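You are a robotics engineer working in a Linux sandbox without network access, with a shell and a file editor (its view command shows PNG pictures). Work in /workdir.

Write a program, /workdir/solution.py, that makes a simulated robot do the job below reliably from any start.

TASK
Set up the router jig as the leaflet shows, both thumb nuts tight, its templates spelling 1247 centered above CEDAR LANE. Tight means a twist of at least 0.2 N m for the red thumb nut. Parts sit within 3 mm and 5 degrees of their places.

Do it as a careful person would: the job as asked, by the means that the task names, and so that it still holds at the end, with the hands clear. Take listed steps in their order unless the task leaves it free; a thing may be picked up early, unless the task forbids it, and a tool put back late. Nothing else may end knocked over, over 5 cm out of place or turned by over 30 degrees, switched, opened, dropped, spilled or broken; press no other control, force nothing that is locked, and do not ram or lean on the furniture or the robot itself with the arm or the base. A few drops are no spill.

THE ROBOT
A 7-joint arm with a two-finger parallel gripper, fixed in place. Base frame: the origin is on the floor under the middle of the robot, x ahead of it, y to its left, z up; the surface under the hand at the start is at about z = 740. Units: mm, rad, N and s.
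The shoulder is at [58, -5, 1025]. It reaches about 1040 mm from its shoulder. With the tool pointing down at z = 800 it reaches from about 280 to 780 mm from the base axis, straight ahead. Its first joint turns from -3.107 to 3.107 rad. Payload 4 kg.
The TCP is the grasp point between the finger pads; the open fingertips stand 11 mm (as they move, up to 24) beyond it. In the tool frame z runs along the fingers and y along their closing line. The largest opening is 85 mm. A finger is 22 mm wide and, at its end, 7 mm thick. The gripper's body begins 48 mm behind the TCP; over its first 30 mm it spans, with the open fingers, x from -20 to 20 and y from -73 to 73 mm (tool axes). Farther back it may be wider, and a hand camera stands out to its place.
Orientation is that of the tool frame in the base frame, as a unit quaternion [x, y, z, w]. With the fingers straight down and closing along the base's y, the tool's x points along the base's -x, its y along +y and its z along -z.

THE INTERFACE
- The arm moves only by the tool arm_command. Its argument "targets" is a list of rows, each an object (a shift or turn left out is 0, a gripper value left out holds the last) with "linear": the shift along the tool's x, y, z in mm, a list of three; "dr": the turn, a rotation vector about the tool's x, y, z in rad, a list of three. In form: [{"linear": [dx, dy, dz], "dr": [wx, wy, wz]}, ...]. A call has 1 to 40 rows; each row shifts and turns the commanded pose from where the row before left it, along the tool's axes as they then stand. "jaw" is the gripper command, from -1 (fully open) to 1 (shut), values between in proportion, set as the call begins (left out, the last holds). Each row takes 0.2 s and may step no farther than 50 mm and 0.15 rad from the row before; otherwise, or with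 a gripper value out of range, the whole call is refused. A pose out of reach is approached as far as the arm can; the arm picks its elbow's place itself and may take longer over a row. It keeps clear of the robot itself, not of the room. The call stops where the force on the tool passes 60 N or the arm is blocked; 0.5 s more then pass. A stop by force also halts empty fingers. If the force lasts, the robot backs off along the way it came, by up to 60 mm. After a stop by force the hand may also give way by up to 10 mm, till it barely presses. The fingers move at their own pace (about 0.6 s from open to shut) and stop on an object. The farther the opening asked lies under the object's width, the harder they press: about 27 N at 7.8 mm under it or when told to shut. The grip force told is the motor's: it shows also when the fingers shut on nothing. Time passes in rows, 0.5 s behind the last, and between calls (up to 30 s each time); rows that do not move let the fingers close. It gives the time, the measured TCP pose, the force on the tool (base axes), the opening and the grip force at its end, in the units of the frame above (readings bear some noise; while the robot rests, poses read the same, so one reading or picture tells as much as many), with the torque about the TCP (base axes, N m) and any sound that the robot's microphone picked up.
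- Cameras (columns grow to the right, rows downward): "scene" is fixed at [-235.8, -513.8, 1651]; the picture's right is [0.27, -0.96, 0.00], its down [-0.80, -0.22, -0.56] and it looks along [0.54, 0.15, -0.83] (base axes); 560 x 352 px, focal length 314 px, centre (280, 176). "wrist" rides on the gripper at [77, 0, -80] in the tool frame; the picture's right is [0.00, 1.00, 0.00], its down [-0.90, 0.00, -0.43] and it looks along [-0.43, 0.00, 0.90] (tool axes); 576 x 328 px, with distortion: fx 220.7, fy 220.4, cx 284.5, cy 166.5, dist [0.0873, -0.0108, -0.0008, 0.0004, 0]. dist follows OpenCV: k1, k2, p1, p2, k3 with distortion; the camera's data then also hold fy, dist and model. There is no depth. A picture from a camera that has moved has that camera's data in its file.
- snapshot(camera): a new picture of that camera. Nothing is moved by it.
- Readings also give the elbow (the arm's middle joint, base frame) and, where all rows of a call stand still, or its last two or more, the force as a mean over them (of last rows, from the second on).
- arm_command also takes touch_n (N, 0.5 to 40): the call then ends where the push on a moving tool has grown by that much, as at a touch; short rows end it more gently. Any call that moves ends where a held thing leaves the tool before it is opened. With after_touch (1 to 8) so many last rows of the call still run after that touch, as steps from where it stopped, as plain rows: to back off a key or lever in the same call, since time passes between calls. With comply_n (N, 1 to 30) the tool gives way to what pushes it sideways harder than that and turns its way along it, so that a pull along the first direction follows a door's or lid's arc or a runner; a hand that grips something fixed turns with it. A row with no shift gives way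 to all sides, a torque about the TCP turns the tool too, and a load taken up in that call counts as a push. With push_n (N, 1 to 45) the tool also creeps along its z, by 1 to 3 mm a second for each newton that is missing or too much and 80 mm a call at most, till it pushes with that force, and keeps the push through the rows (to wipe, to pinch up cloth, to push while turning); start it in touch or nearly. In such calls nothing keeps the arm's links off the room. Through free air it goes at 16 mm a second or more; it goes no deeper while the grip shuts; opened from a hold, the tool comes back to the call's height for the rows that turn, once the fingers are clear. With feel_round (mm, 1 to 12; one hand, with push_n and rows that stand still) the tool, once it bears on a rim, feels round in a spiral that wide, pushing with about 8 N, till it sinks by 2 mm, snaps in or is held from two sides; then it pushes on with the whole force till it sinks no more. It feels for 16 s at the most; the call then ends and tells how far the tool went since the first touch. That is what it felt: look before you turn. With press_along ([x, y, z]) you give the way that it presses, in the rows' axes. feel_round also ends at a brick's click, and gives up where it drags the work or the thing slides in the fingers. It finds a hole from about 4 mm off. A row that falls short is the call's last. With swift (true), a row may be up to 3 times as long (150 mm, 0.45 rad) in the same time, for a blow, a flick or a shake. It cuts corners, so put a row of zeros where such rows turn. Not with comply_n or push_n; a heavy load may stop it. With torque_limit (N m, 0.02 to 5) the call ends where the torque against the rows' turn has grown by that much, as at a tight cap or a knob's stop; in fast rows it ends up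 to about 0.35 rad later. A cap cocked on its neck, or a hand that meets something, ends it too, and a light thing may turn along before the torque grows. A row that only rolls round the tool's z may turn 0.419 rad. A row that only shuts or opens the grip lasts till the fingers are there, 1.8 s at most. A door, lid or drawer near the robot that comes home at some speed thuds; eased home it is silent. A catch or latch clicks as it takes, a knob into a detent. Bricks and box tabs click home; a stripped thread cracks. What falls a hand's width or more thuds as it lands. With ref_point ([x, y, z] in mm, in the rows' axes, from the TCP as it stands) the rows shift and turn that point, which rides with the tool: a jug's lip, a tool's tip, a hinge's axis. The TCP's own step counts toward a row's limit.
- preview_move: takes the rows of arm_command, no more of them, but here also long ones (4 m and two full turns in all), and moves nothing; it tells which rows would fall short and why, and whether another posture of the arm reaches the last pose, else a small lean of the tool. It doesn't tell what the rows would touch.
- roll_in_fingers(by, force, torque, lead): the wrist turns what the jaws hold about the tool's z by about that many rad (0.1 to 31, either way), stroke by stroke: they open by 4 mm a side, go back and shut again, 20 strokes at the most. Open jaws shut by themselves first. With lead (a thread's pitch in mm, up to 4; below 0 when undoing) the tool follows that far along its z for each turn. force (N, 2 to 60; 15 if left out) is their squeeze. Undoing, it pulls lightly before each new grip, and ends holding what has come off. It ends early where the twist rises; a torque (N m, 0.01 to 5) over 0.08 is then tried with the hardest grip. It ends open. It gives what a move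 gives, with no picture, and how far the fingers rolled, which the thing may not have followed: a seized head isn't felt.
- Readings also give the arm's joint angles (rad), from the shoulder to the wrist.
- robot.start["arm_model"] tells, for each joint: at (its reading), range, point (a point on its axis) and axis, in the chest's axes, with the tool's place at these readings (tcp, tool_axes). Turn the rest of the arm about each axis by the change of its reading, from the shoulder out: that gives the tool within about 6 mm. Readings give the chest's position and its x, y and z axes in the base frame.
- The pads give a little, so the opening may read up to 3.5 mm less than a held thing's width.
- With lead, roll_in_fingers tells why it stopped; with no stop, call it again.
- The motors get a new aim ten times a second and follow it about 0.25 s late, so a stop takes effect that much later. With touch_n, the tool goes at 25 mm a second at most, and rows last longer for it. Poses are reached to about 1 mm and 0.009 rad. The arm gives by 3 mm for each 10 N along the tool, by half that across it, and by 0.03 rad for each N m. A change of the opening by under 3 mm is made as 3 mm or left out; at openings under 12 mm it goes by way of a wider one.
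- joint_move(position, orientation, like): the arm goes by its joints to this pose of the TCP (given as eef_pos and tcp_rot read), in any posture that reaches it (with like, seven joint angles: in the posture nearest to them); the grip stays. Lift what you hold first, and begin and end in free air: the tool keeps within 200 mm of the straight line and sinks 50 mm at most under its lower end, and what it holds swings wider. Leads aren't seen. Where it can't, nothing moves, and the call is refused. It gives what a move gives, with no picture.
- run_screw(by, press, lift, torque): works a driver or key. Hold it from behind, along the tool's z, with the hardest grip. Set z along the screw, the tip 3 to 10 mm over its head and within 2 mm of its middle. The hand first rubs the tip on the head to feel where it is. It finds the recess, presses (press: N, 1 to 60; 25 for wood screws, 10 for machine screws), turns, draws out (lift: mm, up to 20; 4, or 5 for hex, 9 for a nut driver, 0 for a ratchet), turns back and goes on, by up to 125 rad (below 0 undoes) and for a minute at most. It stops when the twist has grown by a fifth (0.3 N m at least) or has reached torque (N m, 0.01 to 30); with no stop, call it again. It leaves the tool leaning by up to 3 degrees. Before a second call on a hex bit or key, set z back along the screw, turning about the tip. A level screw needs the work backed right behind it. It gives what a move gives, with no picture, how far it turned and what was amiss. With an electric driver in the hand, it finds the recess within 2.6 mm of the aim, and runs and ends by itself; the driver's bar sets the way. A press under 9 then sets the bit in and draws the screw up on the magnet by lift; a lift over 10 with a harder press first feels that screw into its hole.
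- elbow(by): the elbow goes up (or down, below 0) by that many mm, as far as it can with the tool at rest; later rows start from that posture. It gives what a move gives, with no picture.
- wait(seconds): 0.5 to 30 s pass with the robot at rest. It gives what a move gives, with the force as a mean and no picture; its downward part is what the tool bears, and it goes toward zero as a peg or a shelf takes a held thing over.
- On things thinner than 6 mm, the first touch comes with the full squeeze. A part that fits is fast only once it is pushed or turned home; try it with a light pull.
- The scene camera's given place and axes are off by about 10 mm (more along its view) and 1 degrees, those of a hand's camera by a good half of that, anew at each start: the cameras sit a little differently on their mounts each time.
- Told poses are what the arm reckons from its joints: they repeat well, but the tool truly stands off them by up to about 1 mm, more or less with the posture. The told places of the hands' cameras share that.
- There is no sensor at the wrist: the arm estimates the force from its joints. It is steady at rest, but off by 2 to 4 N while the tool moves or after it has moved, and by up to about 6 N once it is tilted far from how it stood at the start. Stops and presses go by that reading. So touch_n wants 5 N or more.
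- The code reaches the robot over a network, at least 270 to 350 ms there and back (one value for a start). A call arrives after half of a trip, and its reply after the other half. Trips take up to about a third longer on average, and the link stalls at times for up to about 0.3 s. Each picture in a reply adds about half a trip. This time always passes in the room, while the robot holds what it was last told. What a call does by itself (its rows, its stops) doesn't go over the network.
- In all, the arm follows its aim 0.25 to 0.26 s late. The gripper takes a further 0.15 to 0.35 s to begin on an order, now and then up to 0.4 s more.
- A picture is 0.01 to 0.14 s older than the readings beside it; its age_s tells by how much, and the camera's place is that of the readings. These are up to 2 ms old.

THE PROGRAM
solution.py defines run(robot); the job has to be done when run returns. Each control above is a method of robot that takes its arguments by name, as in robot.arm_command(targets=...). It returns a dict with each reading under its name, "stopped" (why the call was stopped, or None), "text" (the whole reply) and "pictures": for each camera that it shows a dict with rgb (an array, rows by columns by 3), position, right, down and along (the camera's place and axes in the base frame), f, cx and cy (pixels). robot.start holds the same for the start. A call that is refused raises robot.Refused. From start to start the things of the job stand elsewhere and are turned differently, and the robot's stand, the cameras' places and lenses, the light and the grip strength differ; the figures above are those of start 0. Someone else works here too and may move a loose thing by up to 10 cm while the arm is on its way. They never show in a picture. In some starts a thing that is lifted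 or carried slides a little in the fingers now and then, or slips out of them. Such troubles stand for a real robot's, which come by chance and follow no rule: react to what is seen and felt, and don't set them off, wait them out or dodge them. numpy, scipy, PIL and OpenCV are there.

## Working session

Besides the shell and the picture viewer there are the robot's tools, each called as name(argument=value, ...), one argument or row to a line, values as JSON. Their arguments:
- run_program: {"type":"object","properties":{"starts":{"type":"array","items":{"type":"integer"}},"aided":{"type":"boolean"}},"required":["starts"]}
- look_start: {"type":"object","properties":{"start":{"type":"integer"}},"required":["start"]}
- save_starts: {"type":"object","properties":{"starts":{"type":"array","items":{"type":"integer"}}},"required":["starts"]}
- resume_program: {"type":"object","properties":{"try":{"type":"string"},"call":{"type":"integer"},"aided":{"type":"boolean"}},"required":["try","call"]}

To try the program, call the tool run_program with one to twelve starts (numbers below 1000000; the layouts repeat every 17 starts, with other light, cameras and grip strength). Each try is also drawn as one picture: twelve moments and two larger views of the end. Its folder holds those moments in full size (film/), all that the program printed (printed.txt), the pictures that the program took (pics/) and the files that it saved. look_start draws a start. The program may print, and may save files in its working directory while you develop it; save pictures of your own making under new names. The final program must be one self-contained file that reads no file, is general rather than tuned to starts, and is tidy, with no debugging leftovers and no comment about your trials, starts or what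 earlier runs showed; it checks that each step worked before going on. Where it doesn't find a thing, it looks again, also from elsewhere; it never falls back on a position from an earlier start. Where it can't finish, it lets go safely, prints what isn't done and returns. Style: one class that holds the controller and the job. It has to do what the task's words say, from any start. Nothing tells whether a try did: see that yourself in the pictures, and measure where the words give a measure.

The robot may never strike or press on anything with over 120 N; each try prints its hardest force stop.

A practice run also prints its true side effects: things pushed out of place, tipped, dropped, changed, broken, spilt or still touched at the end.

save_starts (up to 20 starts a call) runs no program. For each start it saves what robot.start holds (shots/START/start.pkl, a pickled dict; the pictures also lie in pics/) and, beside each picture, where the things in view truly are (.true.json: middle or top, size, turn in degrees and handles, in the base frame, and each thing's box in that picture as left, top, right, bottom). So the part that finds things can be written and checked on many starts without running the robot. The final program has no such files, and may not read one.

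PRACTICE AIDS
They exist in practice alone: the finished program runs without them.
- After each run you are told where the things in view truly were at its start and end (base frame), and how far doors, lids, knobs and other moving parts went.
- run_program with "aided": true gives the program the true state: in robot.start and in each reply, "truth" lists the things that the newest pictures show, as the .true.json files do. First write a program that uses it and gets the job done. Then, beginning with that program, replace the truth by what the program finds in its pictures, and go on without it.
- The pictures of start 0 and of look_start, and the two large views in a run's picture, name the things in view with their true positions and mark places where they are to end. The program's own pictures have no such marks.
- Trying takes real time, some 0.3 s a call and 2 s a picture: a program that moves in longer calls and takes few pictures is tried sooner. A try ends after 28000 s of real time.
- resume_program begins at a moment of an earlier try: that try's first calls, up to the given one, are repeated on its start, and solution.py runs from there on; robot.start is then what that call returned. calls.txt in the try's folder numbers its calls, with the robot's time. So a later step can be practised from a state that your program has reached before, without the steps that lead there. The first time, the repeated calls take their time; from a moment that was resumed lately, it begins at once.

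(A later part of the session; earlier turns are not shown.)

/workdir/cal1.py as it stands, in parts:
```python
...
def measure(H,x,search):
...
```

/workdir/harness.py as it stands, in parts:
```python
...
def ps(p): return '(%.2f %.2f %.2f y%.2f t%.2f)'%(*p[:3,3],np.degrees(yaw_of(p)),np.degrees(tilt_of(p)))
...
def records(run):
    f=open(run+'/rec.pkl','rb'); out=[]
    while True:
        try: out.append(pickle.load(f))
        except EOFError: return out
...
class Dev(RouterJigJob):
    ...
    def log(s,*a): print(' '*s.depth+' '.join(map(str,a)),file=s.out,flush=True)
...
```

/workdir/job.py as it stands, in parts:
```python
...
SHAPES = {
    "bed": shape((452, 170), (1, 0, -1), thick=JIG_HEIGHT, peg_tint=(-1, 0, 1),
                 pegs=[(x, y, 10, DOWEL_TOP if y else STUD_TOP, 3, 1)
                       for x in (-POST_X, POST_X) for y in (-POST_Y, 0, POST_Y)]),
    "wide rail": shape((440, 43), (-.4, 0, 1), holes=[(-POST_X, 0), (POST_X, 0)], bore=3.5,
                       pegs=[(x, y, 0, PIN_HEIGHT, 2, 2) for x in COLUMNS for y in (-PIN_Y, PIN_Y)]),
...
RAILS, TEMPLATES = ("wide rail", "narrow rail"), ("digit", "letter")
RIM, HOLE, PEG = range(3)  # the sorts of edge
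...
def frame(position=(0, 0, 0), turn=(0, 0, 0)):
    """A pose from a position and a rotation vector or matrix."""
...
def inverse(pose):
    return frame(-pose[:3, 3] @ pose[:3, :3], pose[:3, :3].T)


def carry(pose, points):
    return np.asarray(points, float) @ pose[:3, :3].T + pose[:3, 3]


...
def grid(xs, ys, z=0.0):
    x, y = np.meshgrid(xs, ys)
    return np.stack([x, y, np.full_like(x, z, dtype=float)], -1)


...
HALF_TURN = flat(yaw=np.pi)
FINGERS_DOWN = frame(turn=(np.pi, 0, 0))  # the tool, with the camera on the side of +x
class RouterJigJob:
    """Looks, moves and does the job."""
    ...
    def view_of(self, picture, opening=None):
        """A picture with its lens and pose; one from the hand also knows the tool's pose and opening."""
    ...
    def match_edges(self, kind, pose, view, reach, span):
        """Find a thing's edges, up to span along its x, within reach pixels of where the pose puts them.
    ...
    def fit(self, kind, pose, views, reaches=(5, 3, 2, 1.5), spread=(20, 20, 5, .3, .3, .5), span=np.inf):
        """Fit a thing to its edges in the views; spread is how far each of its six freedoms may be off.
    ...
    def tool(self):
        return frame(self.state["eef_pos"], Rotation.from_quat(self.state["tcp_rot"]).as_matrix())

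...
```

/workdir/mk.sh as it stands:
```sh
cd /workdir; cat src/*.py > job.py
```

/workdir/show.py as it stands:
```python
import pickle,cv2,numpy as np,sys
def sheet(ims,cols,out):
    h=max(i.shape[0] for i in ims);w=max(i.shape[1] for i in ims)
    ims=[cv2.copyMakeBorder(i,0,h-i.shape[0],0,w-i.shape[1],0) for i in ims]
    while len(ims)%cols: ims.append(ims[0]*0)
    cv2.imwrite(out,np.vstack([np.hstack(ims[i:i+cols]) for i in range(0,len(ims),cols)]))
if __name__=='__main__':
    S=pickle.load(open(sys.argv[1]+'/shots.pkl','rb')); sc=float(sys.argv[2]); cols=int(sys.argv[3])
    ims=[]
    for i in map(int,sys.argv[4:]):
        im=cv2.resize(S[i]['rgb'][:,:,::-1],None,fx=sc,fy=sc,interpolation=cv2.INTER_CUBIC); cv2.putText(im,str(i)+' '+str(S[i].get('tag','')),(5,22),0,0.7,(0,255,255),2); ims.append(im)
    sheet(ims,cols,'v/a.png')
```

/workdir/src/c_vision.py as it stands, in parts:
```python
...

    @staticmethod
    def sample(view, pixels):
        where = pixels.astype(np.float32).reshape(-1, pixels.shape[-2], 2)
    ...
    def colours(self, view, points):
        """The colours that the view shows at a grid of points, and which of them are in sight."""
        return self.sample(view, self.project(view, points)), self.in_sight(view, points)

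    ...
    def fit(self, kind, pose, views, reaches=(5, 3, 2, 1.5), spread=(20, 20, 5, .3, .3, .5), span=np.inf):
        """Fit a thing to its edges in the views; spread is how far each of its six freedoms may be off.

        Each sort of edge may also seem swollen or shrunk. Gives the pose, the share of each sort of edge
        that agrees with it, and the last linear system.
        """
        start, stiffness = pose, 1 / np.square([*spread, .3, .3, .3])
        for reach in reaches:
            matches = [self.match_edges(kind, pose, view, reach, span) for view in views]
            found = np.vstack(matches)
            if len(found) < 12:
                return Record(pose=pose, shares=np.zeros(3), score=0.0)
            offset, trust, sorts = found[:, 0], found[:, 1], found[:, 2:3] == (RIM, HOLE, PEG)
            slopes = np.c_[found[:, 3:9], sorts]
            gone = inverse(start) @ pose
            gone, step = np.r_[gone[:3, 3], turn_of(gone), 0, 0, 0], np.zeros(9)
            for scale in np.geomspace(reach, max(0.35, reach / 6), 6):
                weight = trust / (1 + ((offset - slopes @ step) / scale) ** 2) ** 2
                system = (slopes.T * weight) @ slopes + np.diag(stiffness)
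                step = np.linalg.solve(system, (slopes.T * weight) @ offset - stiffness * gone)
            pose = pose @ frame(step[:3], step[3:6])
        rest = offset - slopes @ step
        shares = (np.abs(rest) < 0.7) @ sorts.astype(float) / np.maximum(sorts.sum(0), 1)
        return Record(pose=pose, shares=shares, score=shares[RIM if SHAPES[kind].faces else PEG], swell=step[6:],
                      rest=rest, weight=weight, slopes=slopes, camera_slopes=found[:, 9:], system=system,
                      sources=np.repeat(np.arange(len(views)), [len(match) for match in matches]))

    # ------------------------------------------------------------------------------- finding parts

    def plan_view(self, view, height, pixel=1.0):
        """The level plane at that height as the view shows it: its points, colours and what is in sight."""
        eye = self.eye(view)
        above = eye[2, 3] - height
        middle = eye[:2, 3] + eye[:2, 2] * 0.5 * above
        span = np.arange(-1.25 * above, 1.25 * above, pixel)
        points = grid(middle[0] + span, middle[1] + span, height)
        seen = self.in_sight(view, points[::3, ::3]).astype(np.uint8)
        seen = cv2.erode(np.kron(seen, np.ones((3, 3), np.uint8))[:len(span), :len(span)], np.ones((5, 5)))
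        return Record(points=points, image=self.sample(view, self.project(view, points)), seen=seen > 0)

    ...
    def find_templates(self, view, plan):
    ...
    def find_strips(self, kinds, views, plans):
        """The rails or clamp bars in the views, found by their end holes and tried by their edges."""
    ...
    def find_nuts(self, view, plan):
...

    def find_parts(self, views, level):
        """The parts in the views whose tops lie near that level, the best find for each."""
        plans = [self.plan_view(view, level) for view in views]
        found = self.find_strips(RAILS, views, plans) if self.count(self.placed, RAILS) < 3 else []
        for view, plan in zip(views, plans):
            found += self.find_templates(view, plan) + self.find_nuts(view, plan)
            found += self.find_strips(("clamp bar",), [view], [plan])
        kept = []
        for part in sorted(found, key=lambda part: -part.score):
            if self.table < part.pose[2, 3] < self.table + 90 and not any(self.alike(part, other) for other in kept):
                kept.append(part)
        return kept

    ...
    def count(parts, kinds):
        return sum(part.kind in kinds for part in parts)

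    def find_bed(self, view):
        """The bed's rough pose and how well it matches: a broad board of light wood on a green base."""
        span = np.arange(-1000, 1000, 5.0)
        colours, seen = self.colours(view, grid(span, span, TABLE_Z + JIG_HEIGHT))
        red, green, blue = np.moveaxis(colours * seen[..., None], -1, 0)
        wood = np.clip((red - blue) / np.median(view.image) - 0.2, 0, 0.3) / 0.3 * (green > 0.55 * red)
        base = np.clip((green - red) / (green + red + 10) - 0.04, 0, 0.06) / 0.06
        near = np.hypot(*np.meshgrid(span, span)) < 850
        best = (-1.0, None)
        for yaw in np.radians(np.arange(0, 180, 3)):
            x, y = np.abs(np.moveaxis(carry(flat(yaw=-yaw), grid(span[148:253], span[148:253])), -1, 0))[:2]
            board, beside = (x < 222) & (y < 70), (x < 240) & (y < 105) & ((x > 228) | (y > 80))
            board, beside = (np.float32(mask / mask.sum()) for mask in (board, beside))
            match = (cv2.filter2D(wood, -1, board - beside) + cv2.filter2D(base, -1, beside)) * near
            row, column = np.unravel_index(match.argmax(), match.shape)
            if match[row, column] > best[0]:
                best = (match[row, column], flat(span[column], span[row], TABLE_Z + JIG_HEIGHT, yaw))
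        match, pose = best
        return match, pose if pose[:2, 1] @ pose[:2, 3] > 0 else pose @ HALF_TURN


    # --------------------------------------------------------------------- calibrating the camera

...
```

View /workdir/v/a.png

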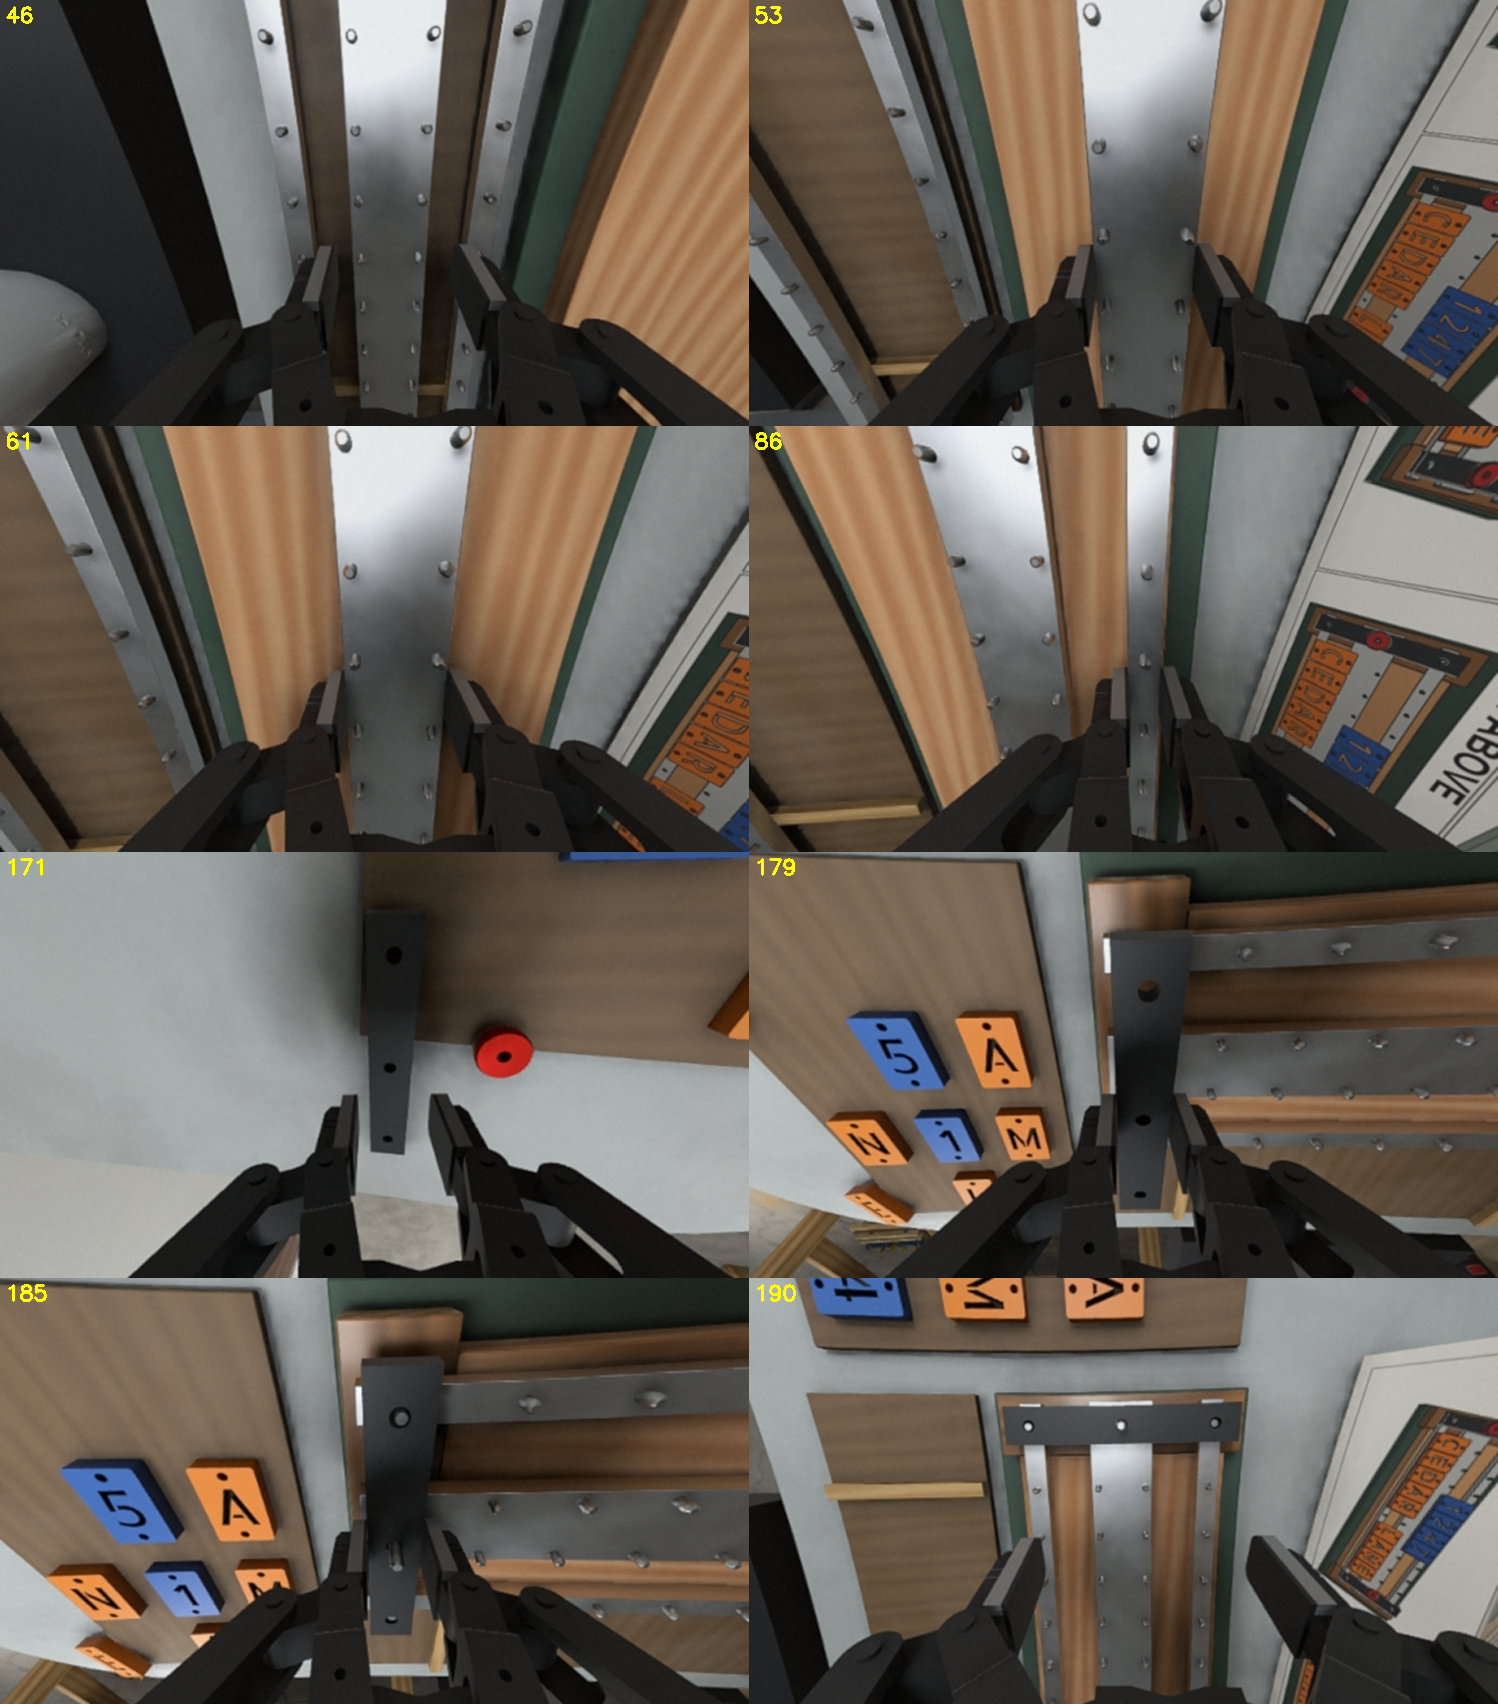

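```bash
cd /workdir && cat >> harness.py <<'E'
def offline(run,n):
    """job object at checkpoint n with all views of the run (by call number)"""
    R=records('/workdir/runs/'+run); j=RouterJigJob.__new__(RouterJigJob); vars(j).update(pickle.load(open('/workdir/runs/%s/ck_%d.pkl'%(run,n),'rb')))
    first=int(open('/workdir/runs/%s/log.txt'%run).read().split('#')[1].split()[0])-1
    V={}; st=R[0][2]
    for i,(name,k,r) in enumerate(R):
        if name=='snapshot': V[i+first]=j.view_of(r['pictures']['wrist'],st['width'])
        else: st=r
    j.state=st
    return j,V
def rpy(p):
    a=Rotation.from_matrix(p[:3,:3]).as_euler('ZYX',degrees=True); return '(%.2f %.2f %.2f yaw %.2f pitch %.2f roll %.2f)'%(*p[:3,3],*a)
E
python3 - <<'E'
from harness import *
j,V=offline('012_start1',190)
print(rpy(j.jig))
for kind,ns,guess in (('wide rail',(53,61),(0,0,14.3,180,0)),('narrow rail',(86,99),(-1,0,15.7,180,0)),('narrow rail',(122,129),(1.3,0,19.8,0,20)),('clamp bar',(179,185),(-1.7,0,17.2,180,12))):
  for n in ns:
    v=V[n]
    best=None
    for lean in {guess[4],-guess[4]}:
      g=frame(guess[:3])@FINGERS_DOWN@frame(turn=(0,np.radians(lean),0))
      f=j.fit(kind,v.tool@g,[v],(8,5,3,2,1.5),(3,1,1,.02,.05,.02))
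      if best is None or f.score>best[0]: best=(f.score,g)
    g=best[1]
    for sp in ((3,1,1,.02,.05,.02),(3,1,3,.001,.05,.02),(3,.05,3,.001,.05,.02),(3,1,.1,.001,.001,.02)):
        f=j.fit(kind,v.tool@g,[v],(8,5,3,2,1.5),sp)
        print(kind,n,rpy(FINGERS_DOWN@inverse(v.tool)@f.pose),f.shares,f.swell,rpy(inverse(j.jig)@f.pose))
E
```

```text
(482.85 78.24 778.64 yaw -89.97 pitch -0.01 roll -0.00)
wide rail 53 (0.06 -0.74 -14.38 yaw 0.36 pitch 0.81 roll 0.71) [0.8  0.   0.41] [-0.35  0.    0.39] (-0.14 0.75 47.62 yaw -179.77 pitch 0.90 roll 0.91)
wide rail 53 (0.01 -0.68 -14.45 yaw 0.34 pitch 0.76 roll 0.01) [0.84 0.   0.42] [-0.39  0.    0.35] (-0.10 0.69 47.54 yaw -179.79 pitch 0.84 roll 0.21)
wide rail 53 (0.09 -0.02 -13.64 yaw -0.11 pitch 1.52 roll -0.00) [0.64 0.   0.39] [-0.21  0.    0.47] (-0.17 0.04 48.36 yaw 179.76 pitch 1.61 roll 0.20)
wide rail 53 (-0.05 -0.66 -14.32 yaw 0.38 pitch 0.02 roll 0.00) [0.77 0.   0.38] [-0.61  0.    0.31] (-0.03 0.67 47.68 yaw -179.75 pitch 0.10 roll 0.21)
wide rail 61 (0.09 -0.45 -14.38 yaw 0.19 pitch 1.76 roll 0.31) [0.96 0.   0.37] [-0.26  0.    0.26] (-0.53 -0.05 11.50 yaw 179.96 pitch 0.92 roll -0.45)
wide rail 61 (0.09 -0.43 -14.39 yaw 0.19 pitch 1.77 roll 0.00) [0.96 0.   0.37] [-0.26  0.    0.23] (-0.53 -0.07 11.48 yaw 179.95 pitch 0.92 roll -0.76)
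wide rail 61 (-0.03 -0.03 -14.15 yaw -0.10 pitch 1.75 roll 0.00) [0.64 0.   0.37] [-0.4   0.    0.52] (-0.41 -0.47 11.71 yaw 179.66 pitch 0.90 roll -0.76)
wide rail 61 (-0.26 -0.56 -14.30 yaw 0.05 pitch 0.01 roll -0.01) [0.77 0.   0.43] [-0.02  0.    0.35] (-0.18 0.06 11.57 yaw 179.83 pitch -0.84 roll -0.76)
narrow rail 86 (-0.91 -0.23 -15.76 yaw 0.09 pitch 0.31 roll 0.51) [0.79 0.   0.63] [-0.28  0.    0.66] (0.21 60.77 33.52 yaw 179.79 pitch 0.31 roll 0.32)
narrow rail 86 (-0.92 -0.32 -15.71 yaw 0.12 pitch 0.26 roll 0.00) [0.96 0.   0.62] [-0.5   0.    0.66] (0.22 60.86 33.56 yaw 179.82 pitch 0.25 roll -0.19)
narrow rail 86 (-0.88 -0.03 -15.78 yaw -0.08 pitch 0.31 roll 0.00) [0.69 0.   0.67] [-0.51  0.    0.63] (0.17 60.56 33.50 yaw 179.61 pitch 0.30 roll -0.19)
narrow rail 86 (-0.96 -0.34 -15.70 yaw 0.15 pitch 0.01 roll 0.00) [0.96 0.   0.62] [-0.53  0.    0.62] (0.26 60.87 33.58 yaw 179.85 pitch 0.00 roll -0.19)
narrow rail 99 (-0.96 -0.37 -15.73 yaw 0.15 pitch 0.13 roll 0.63) [1.  0.  0.6] [-0.34  0.    0.64] (-0.27 60.30 11.44 yaw -179.92 pitch 0.11 roll -0.01)
narrow rail 99 (-0.95 -0.34 -15.73 yaw 0.09 pitch 0.19 roll 0.00) [1.   0.   0.59] [-0.33  0.    0.64] (-0.28 60.27 11.44 yaw -179.97 pitch 0.17 roll -0.64)
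narrow rail 99 (-0.85 -0.04 -15.57 yaw -0.15 pitch 0.52 roll 0.00) [0.79 0.   0.65] [-0.24  0.    0.65] (-0.38 59.96 11.59 yaw 179.78 pitch 0.50 roll -0.64)
narrow rail 99 (-0.99 -0.36 -15.71 yaw 0.13 pitch 0.01 roll 0.00) [1.  0.  0.6] [-0.37  0.    0.59] (-0.25 60.29 11.46 yaw -179.94 pitch -0.02 roll -0.64)
narrow rail 122 (1.18 -0.23 -19.99 yaw 0.20 pitch 19.69 roll 0.43) [0.89 0.   0.56] [-0.04  0.    0.02] (-0.14 -60.27 34.18 yaw -0.01 pitch -0.59 roll 0.82)
narrow rail 122 (1.28 -0.27 -19.89 yaw 0.09 pitch 19.89 roll 0.03) [0.91 0.   0.56] [-0.16  0.    0.02] (-0.09 -60.31 34.31 yaw -0.11 pitch -0.38 roll 0.45)
narrow rail 122 (1.32 -0.03 -19.61 yaw -0.12 pitch 20.12 roll -0.04) [0.83 0.   0.54] [-0.13  0.    0.2 ] (-0.15 -60.07 34.59 yaw -0.31 pitch -0.15 roll 0.46)
narrow rail 122 (1.35 -0.26 -19.82 yaw 0.07 pitch 20.00 roll 0.03) [0.9  0.   0.56] [-0.17  0.    0.  ] (-0.05 -60.29 34.40 yaw -0.12 pitch -0.27 roll 0.45)
narrow rail 129 (1.18 -0.39 -20.03 yaw 0.16 pitch 19.83 roll 0.66) [0.94 0.   0.67] [-0.2   0.    0.17] (0.16 -60.04 11.02 yaw 0.09 pitch -0.16 roll 0.80)
narrow rail 129 (1.22 -0.31 -20.02 yaw 0.14 pitch 19.87 roll 0.05) [0.98 0.   0.65] [-0.1   0.    0.17] (0.19 -59.96 11.05 yaw 0.08 pitch -0.12 roll 0.20)
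narrow rail 129 (1.52 -0.04 -19.57 yaw -0.11 pitch 20.58 roll -0.04) [0.96 0.   0.6 ] [0.01 0.   0.2 ] (0.32 -59.70 11.57 yaw -0.16 pitch 0.59 roll 0.20)
narrow rail 129 (1.32 -0.30 -19.82 yaw 0.14 pitch 20.00 roll 0.05) [0.98 0.   0.67] [-0.12  0.    0.15] (0.22 -59.96 11.26 yaw 0.08 pitch 0.01 roll 0.20)
clamp bar 179 (-4.37 -0.45 -20.92 yaw 0.36 pitch -13.92 roll -0.20) [0.76 0.78 0.  ] [ 0.21 -0.4   0.  ] (-204.14 -3.40 45.74 yaw 90.16 pitch -2.31 roll -0.41)
clamp bar 179 (-4.95 -0.54 -21.78 yaw 0.30 pitch -13.00 roll -0.00) [0.76 0.78 0.  ] [ 0.55 -0.39  0.  ] (-204.05 -4.15 45.01 yaw 90.10 pitch -1.40 roll -0.23)
clamp bar 179 (-1.76 -0.07 -17.29 yaw 0.15 pitch -12.32 roll -0.00) [0.72 1.   0.  ] [-0.24 -0.31  0.  ] (-204.53 -0.12 48.77 yaw 89.95 pitch -0.72 roll -0.26)
clamp bar 179 (-1.75 -0.24 -17.19 yaw 1.01 pitch 12.00 roll 0.21) [0.42 0.47 0.  ] [0.   0.64 0.  ] (-204.35 -0.09 48.86 yaw 90.74 pitch 23.60 roll 0.12)
clamp bar 185 (-2.89 -0.42 -17.21 yaw 0.19 pitch -9.46 roll -0.06) [0.52 0.75 0.  ] [ 0.34 -0.74  0.  ] (-205.32 -0.69 21.98 yaw 90.03 pitch 2.56 roll -0.01)
clamp bar 185 (-2.73 -0.39 -18.33 yaw 0.15 pitch -10.44 roll -0.00) [0.48 0.81 0.  ] [ 0.37 -0.77  0.  ] (-205.34 -0.77 20.86 yaw 90.00 pitch 1.58 roll 0.04)
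clamp bar 185 (-2.50 -0.03 -17.60 yaw -0.12 pitch -10.69 roll -0.00) [0.45 0.69 0.  ] [ 0.11 -0.7   0.  ] (-205.71 -0.39 21.52 yaw 89.73 pitch 1.32 roll -0.01)
clamp bar 185 (-2.09 -0.44 -17.11 yaw 0.97 pitch 12.00 roll 0.20) [0.42 0.53 0.  ] [ 0.33 -0.46  0.  ] (-205.29 0.12 21.91 yaw 90.89 pitch 24.01 roll 0.44)
```

```bash
cd /workdir && cat > t10.py <<'E'
from harness import *
from show import sheet
import job
j,V=offline('012_start1',190)
def resid(kind,pose,v,reach=2):
    # per-edge offset in mm along normal, listed by x
    m=j.match_edges(kind,pose,v,reach,np.inf)
    return m
import matplotlib; matplotlib.use('Agg'); import matplotlib.pyplot as plt
fig,ax=plt.subplots(3,2,figsize=(14,10)); ax=ax.ravel(); k=0
for kind,ns,guess in (('wide rail',(53,61),(0,0,14.3,180,0.5)),('narrow rail',(86,99),(-1,0,15.7,180,0.1)),('narrow rail',(122,129),(1.3,0,19.9,0,-20))):
  for n in ns:
    v=V[n]
    best=None
    for lean in {guess[4],-guess[4]}:
      g=frame(guess[:3])@FINGERS_DOWN@frame(turn=(0,np.radians(lean),0))
      f=j.fit(kind,v.tool@g,[v],(8,5,3,2,1.5),(3,1,1,.001,.05,.02))
      if best is None or f.score>best[0]: best=(f.score,g,f)
    g=inverse(v.tool)@best[2].pose
    g0=best[1].copy(); g0[0,3]=g[0,3]; g0[2,3]=g[2,3]
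    m=resid(kind,v.tool@g0,v,3)
    # recover the point x from cross terms
    gains=m[:,3:6]; cr=m[:,6:9]
    rim=m[:,2]==0
    x=cr[:,2]/gains[:,1]
    for s,c in ((1,'r'),(-1,'b')):
        w=rim&(np.sign(gains[:,1])==s)&(np.abs(m[:,0])<5)
        ax[k].plot(x[w],m[w,0]/gains[w,1],c+'.-')
    ax[k].set_title('%s %d'%(kind,n)); ax[k].grid(); ax[k].set_ylim(-1.5,1.5); k+=1
plt.tight_layout(); plt.savefig('v/a.png',dpi=80)
E
python3 t10.py
```

```text
Traceback (most recent call last):
  File "/workdir/t10.py", line 9, in <module>
    import matplotlib; matplotlib.use('Agg'); import matplotlib.pyplot as plt
    ^^^^^^^^^^^^^^^^^
ModuleNotFoundError: No module named 'matplotlib'
```

```bash
cd /workdir && python3 - <<'E'
import re
s=open('t10.py').read()
s=s.replace("import matplotlib; matplotlib.use('Agg'); import matplotlib.pyplot as plt\nfig,ax=plt.subplots(3,2,figsize=(14,10)); ax=ax.ravel(); k=0\n","")
s=s.replace("        ax[k].plot(x[w],m[w,0]/gains[w,1],c+'.-')\n","        E[s]=(x[w],m[w,0]/gains[w,1])\n").replace("    for s,c in","    E={}\n    for s,c in")
s=s.replace("    ax[k].set_title('%s %d'%(kind,n)); ax[k].grid(); ax[k].set_ylim(-1.5,1.5); k+=1\nplt.tight_layout(); plt.savefig('v/a.png',dpi=80)\n",
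"""    print(kind,n)
    bins=np.arange(-60,121,20)
    for s in (1,-1): print('  ',s,' '.join('%6.2f'%np.median(E[s][1][(E[s][0]>=a)&(E[s][0]<a+20)]) if ((E[s][0]>=a)&(E[s][0]<a+20)).any() else '     .' for a in bins))
""")
open('t10.py','w').write(s)
E
python3 t10.py
```

```text
wide rail 53
   1  -1.21  -0.75      .  -0.84  -0.81  -0.61  -0.45  -0.29      .      .
   -1  -0.51  -0.58  -0.53  -0.05   0.38   0.26   0.08   0.08      .      .
wide rail 61
   1  -0.71  -0.48      .  -0.57  -0.63  -0.58  -0.47  -0.31      .      .
   -1  -0.69  -0.59  -0.57  -0.34  -0.18   0.23   0.43   0.48      .      .
narrow rail 86
   1  -0.49      .      .  -0.66  -0.74  -0.58  -0.33  -0.33      .      .
   -1  -0.27  -0.29      .  -0.10  -0.04   0.23   0.15   0.13      .      .
narrow rail 99
   1  -0.40      .      .  -0.28  -0.60  -0.66  -0.38  -0.32      .      .
   -1  -0.36  -0.22      .  -0.21  -0.05  -0.01   0.02   0.08      .      .
narrow rail 122
   1  -0.44      .      .  -0.10  -0.47  -0.09  -0.31  -0.32  -0.48      .
   -1  -0.34  -0.24      .  -0.15  -0.22  -0.08   0.05   0.28   0.33      .
narrow rail 129
   1  -0.47      .      .   0.01  -0.33  -0.04  -0.19  -0.21  -0.36      .
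   -1  -0.40  -0.29      .  -0.22  -0.22  -0.14  -0.10   0.04   0.03      ./workdir/t10.py:23: RuntimeWarning: divide by zero encountered in divide
  x=cr[:,2]/gains[:,1]
/workdir/t10.py:23: RuntimeWarning: invalid value encountered in divide
  x=cr[:,2]/gains[:,1]
```

```bash
cd /workdir
python3 - <<'E'
s=open('src/c_vision.py').read()
old=s[s.index("    def find_parts(self"):s.index("    @staticmethod\n    def count(")]
new='''    def find_parts(self, views, levels):
        """The parts in the views whose tops lie near one of the levels, the best find for each."""
        found, kept = [], []
        for level in levels:
            plans = [self.plan_view(view, level) for view in views]
            if self.count(self.placed, RAILS) < 3:
                found += self.find_strips(RAILS, views, plans)
            for view, plan in zip(views, plans):
                found += self.find_templates(view, plan) + self.find_nuts(view, plan)
                found += self.find_strips(("clamp bar",), [view], [plan])
        for part in sorted(found, key=lambda part: -part.score):
            if self.table < part.pose[2, 3] < self.table + 90 and not any(self.alike(part, other) for other in kept):
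                kept.append(part)
        return kept

    @staticmethod
    def alike(part, other):
        """Whether two finds may be of one thing."""
        kin = part.kind == other.kind or {part.kind, other.kind} in (set(RAILS), set(TEMPLATES))
        offset = carry(inverse(other.pose), part.pose[:3, 3])[:2]
        return kin and np.all(np.abs(offset) < np.divide(SHAPES[other.kind].size, 2) + 2)

'''
s=s.replace(old,new)
old=s[s.index("    # ------------------------------------------------------------------------------- finding parts"):s.index("    def plan_view(")]
new='''    def measure(self, kind, pose, views, reaches=(6, 4, 3, 2)):
        """Fit a part that lies by itself; a slope of under 3 mm across it is taken for none."""
        pose = self.fit(kind, pose, views, reaches, (20, 20, 10, .2, .2, .3)).pose
        level = np.abs(pose[2, :2]) * SHAPES[kind].size < 3
        pose = pose @ frame(turn=(-pose[2, 1] * level[1], pose[2, 0] * level[0], 0))
        return self.fit(kind, pose, views, (2, 1.5), (5, 5, 5, *np.where(level[::-1], .0003, .1), .1))

'''+old
s=s.replace(old,new)
s=s.replace('''        shares = (np.abs(rest) < 0.7) @ sorts.astype(float) / np.maximum(sorts.sum(0), 1)
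        return Record(pose=pose, shares=shares, score=shares[RIM if SHAPES[kind].faces else PEG], swell=step[6:],
                      rest=rest, weight=weight, slopes=slopes, camera_slopes=found[:, 9:], system=system,
                      sources=np.repeat(np.arange(len(views)), [len(match) for match in matches]))''',
'''        agree, outline = np.abs(rest) < 0.7, sorts[:, RIM if SHAPES[kind].faces else PEG]
        sources = np.repeat(np.arange(len(views)), [len(match) for match in matches])
        scores = [agree[some].mean() for some in (outline & (sources == k) for k in range(len(views))) if some.sum() > 9]
        return Record(pose=pose, shares=agree @ sorts.astype(float) / np.maximum(sorts.sum(0), 1),
                      score=min(scores, default=0.0), swell=step[6:], rest=rest, weight=weight, slopes=slopes,
                      camera_slopes=found[:, 9:], system=system, sources=sources)''')
s=s.replace('''Gives the pose, the share of each sort of edge
        that agrees with it, and the last linear system.''','''Gives the pose, the share of each sort of edge
        that agrees with it, as a score the share of the outline in the worst view, and the last linear system.''')
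s=s.replace("return match, pose if pose[:2, 1] @ pose[:2, 3] > 0 else pose @ HALF_TURN\n\n\n","return match, pose if pose[:2, 1] @ pose[:2, 3] > 0 else pose @ HALF_TURN\n\n")
open('src/c_vision.py','w').write(s)
E
sh mk.sh
cat > t11.py <<'E'
from harness import *
import sys
j,V=offline(sys.argv[1],int(sys.argv[2])); j.placed=[]
for n,v in V.items():
    for lv in (j.table+20,j.table+55):
        plan=j.plan_view(v,lv)
        for p in j.find_strips(('clamp bar',),[v],[plan]):
            f=j.fit(p.kind,p.pose,[v],(1.5,))
            c,seen=j.colours(v,carry(p.pose,grid(np.linspace(-70,70,30),[-7,7.])))
            o,so=j.colours(v,carry(p.pose,grid(np.linspace(-70,70,30),[-20,20.])))
            print(n,int(lv),ps(inverse(j.jig)@p.pose),f.shares,'dark %.0f %.0f around %.0f'%(np.median(c[seen].max(-1)),np.percentile(c[seen].max(-1),80),np.median(o[so].max(-1))))
E
python3 t11.py 012_start1 190
```

```text
23 760 (365.70 63.83 -22.20 y177.71 t1.46) [0.91 1.   0.  ] dark 42 46 around 74
25 760 (365.73 64.18 -21.80 y177.96 t2.25) [0.99 1.   0.  ] dark 38 40 around 87
32 760 (365.52 64.02 -21.90 y178.00 t1.29) [0.98 1.   0.  ] dark 36 39 around 89
145 760 (-124.67 -53.51 -25.99 y-178.67 t13.66) [0.74 0.75 0.  ] dark 239 243 around 128
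149 760 (365.90 64.02 -22.46 y177.78 t0.70) [0.92 1.   0.  ] dark 37 39 around 82
165 760 (-464.05 71.84 -23.12 y-177.26 t6.58) [0.99 0.94 0.  ] dark 66 69 around 156
167 760 (-463.90 70.97 -22.62 y-177.13 t8.85) [0.64 1.   0.  ] dark 81 92 around 145
171 760 (-464.10 71.09 -21.42 y-177.20 t5.64) [0.7  0.92 0.  ] dark 50 56 around 99
198 760 (45.71 -50.75 -40.41 y-177.07 t16.11) [0.81 0.6  0.  ] dark 253 255 around 147
200 760 (365.73 64.22 -22.60 y177.97 t2.56) [0.94 1.   0.  ] dark 36 38 around 72
```

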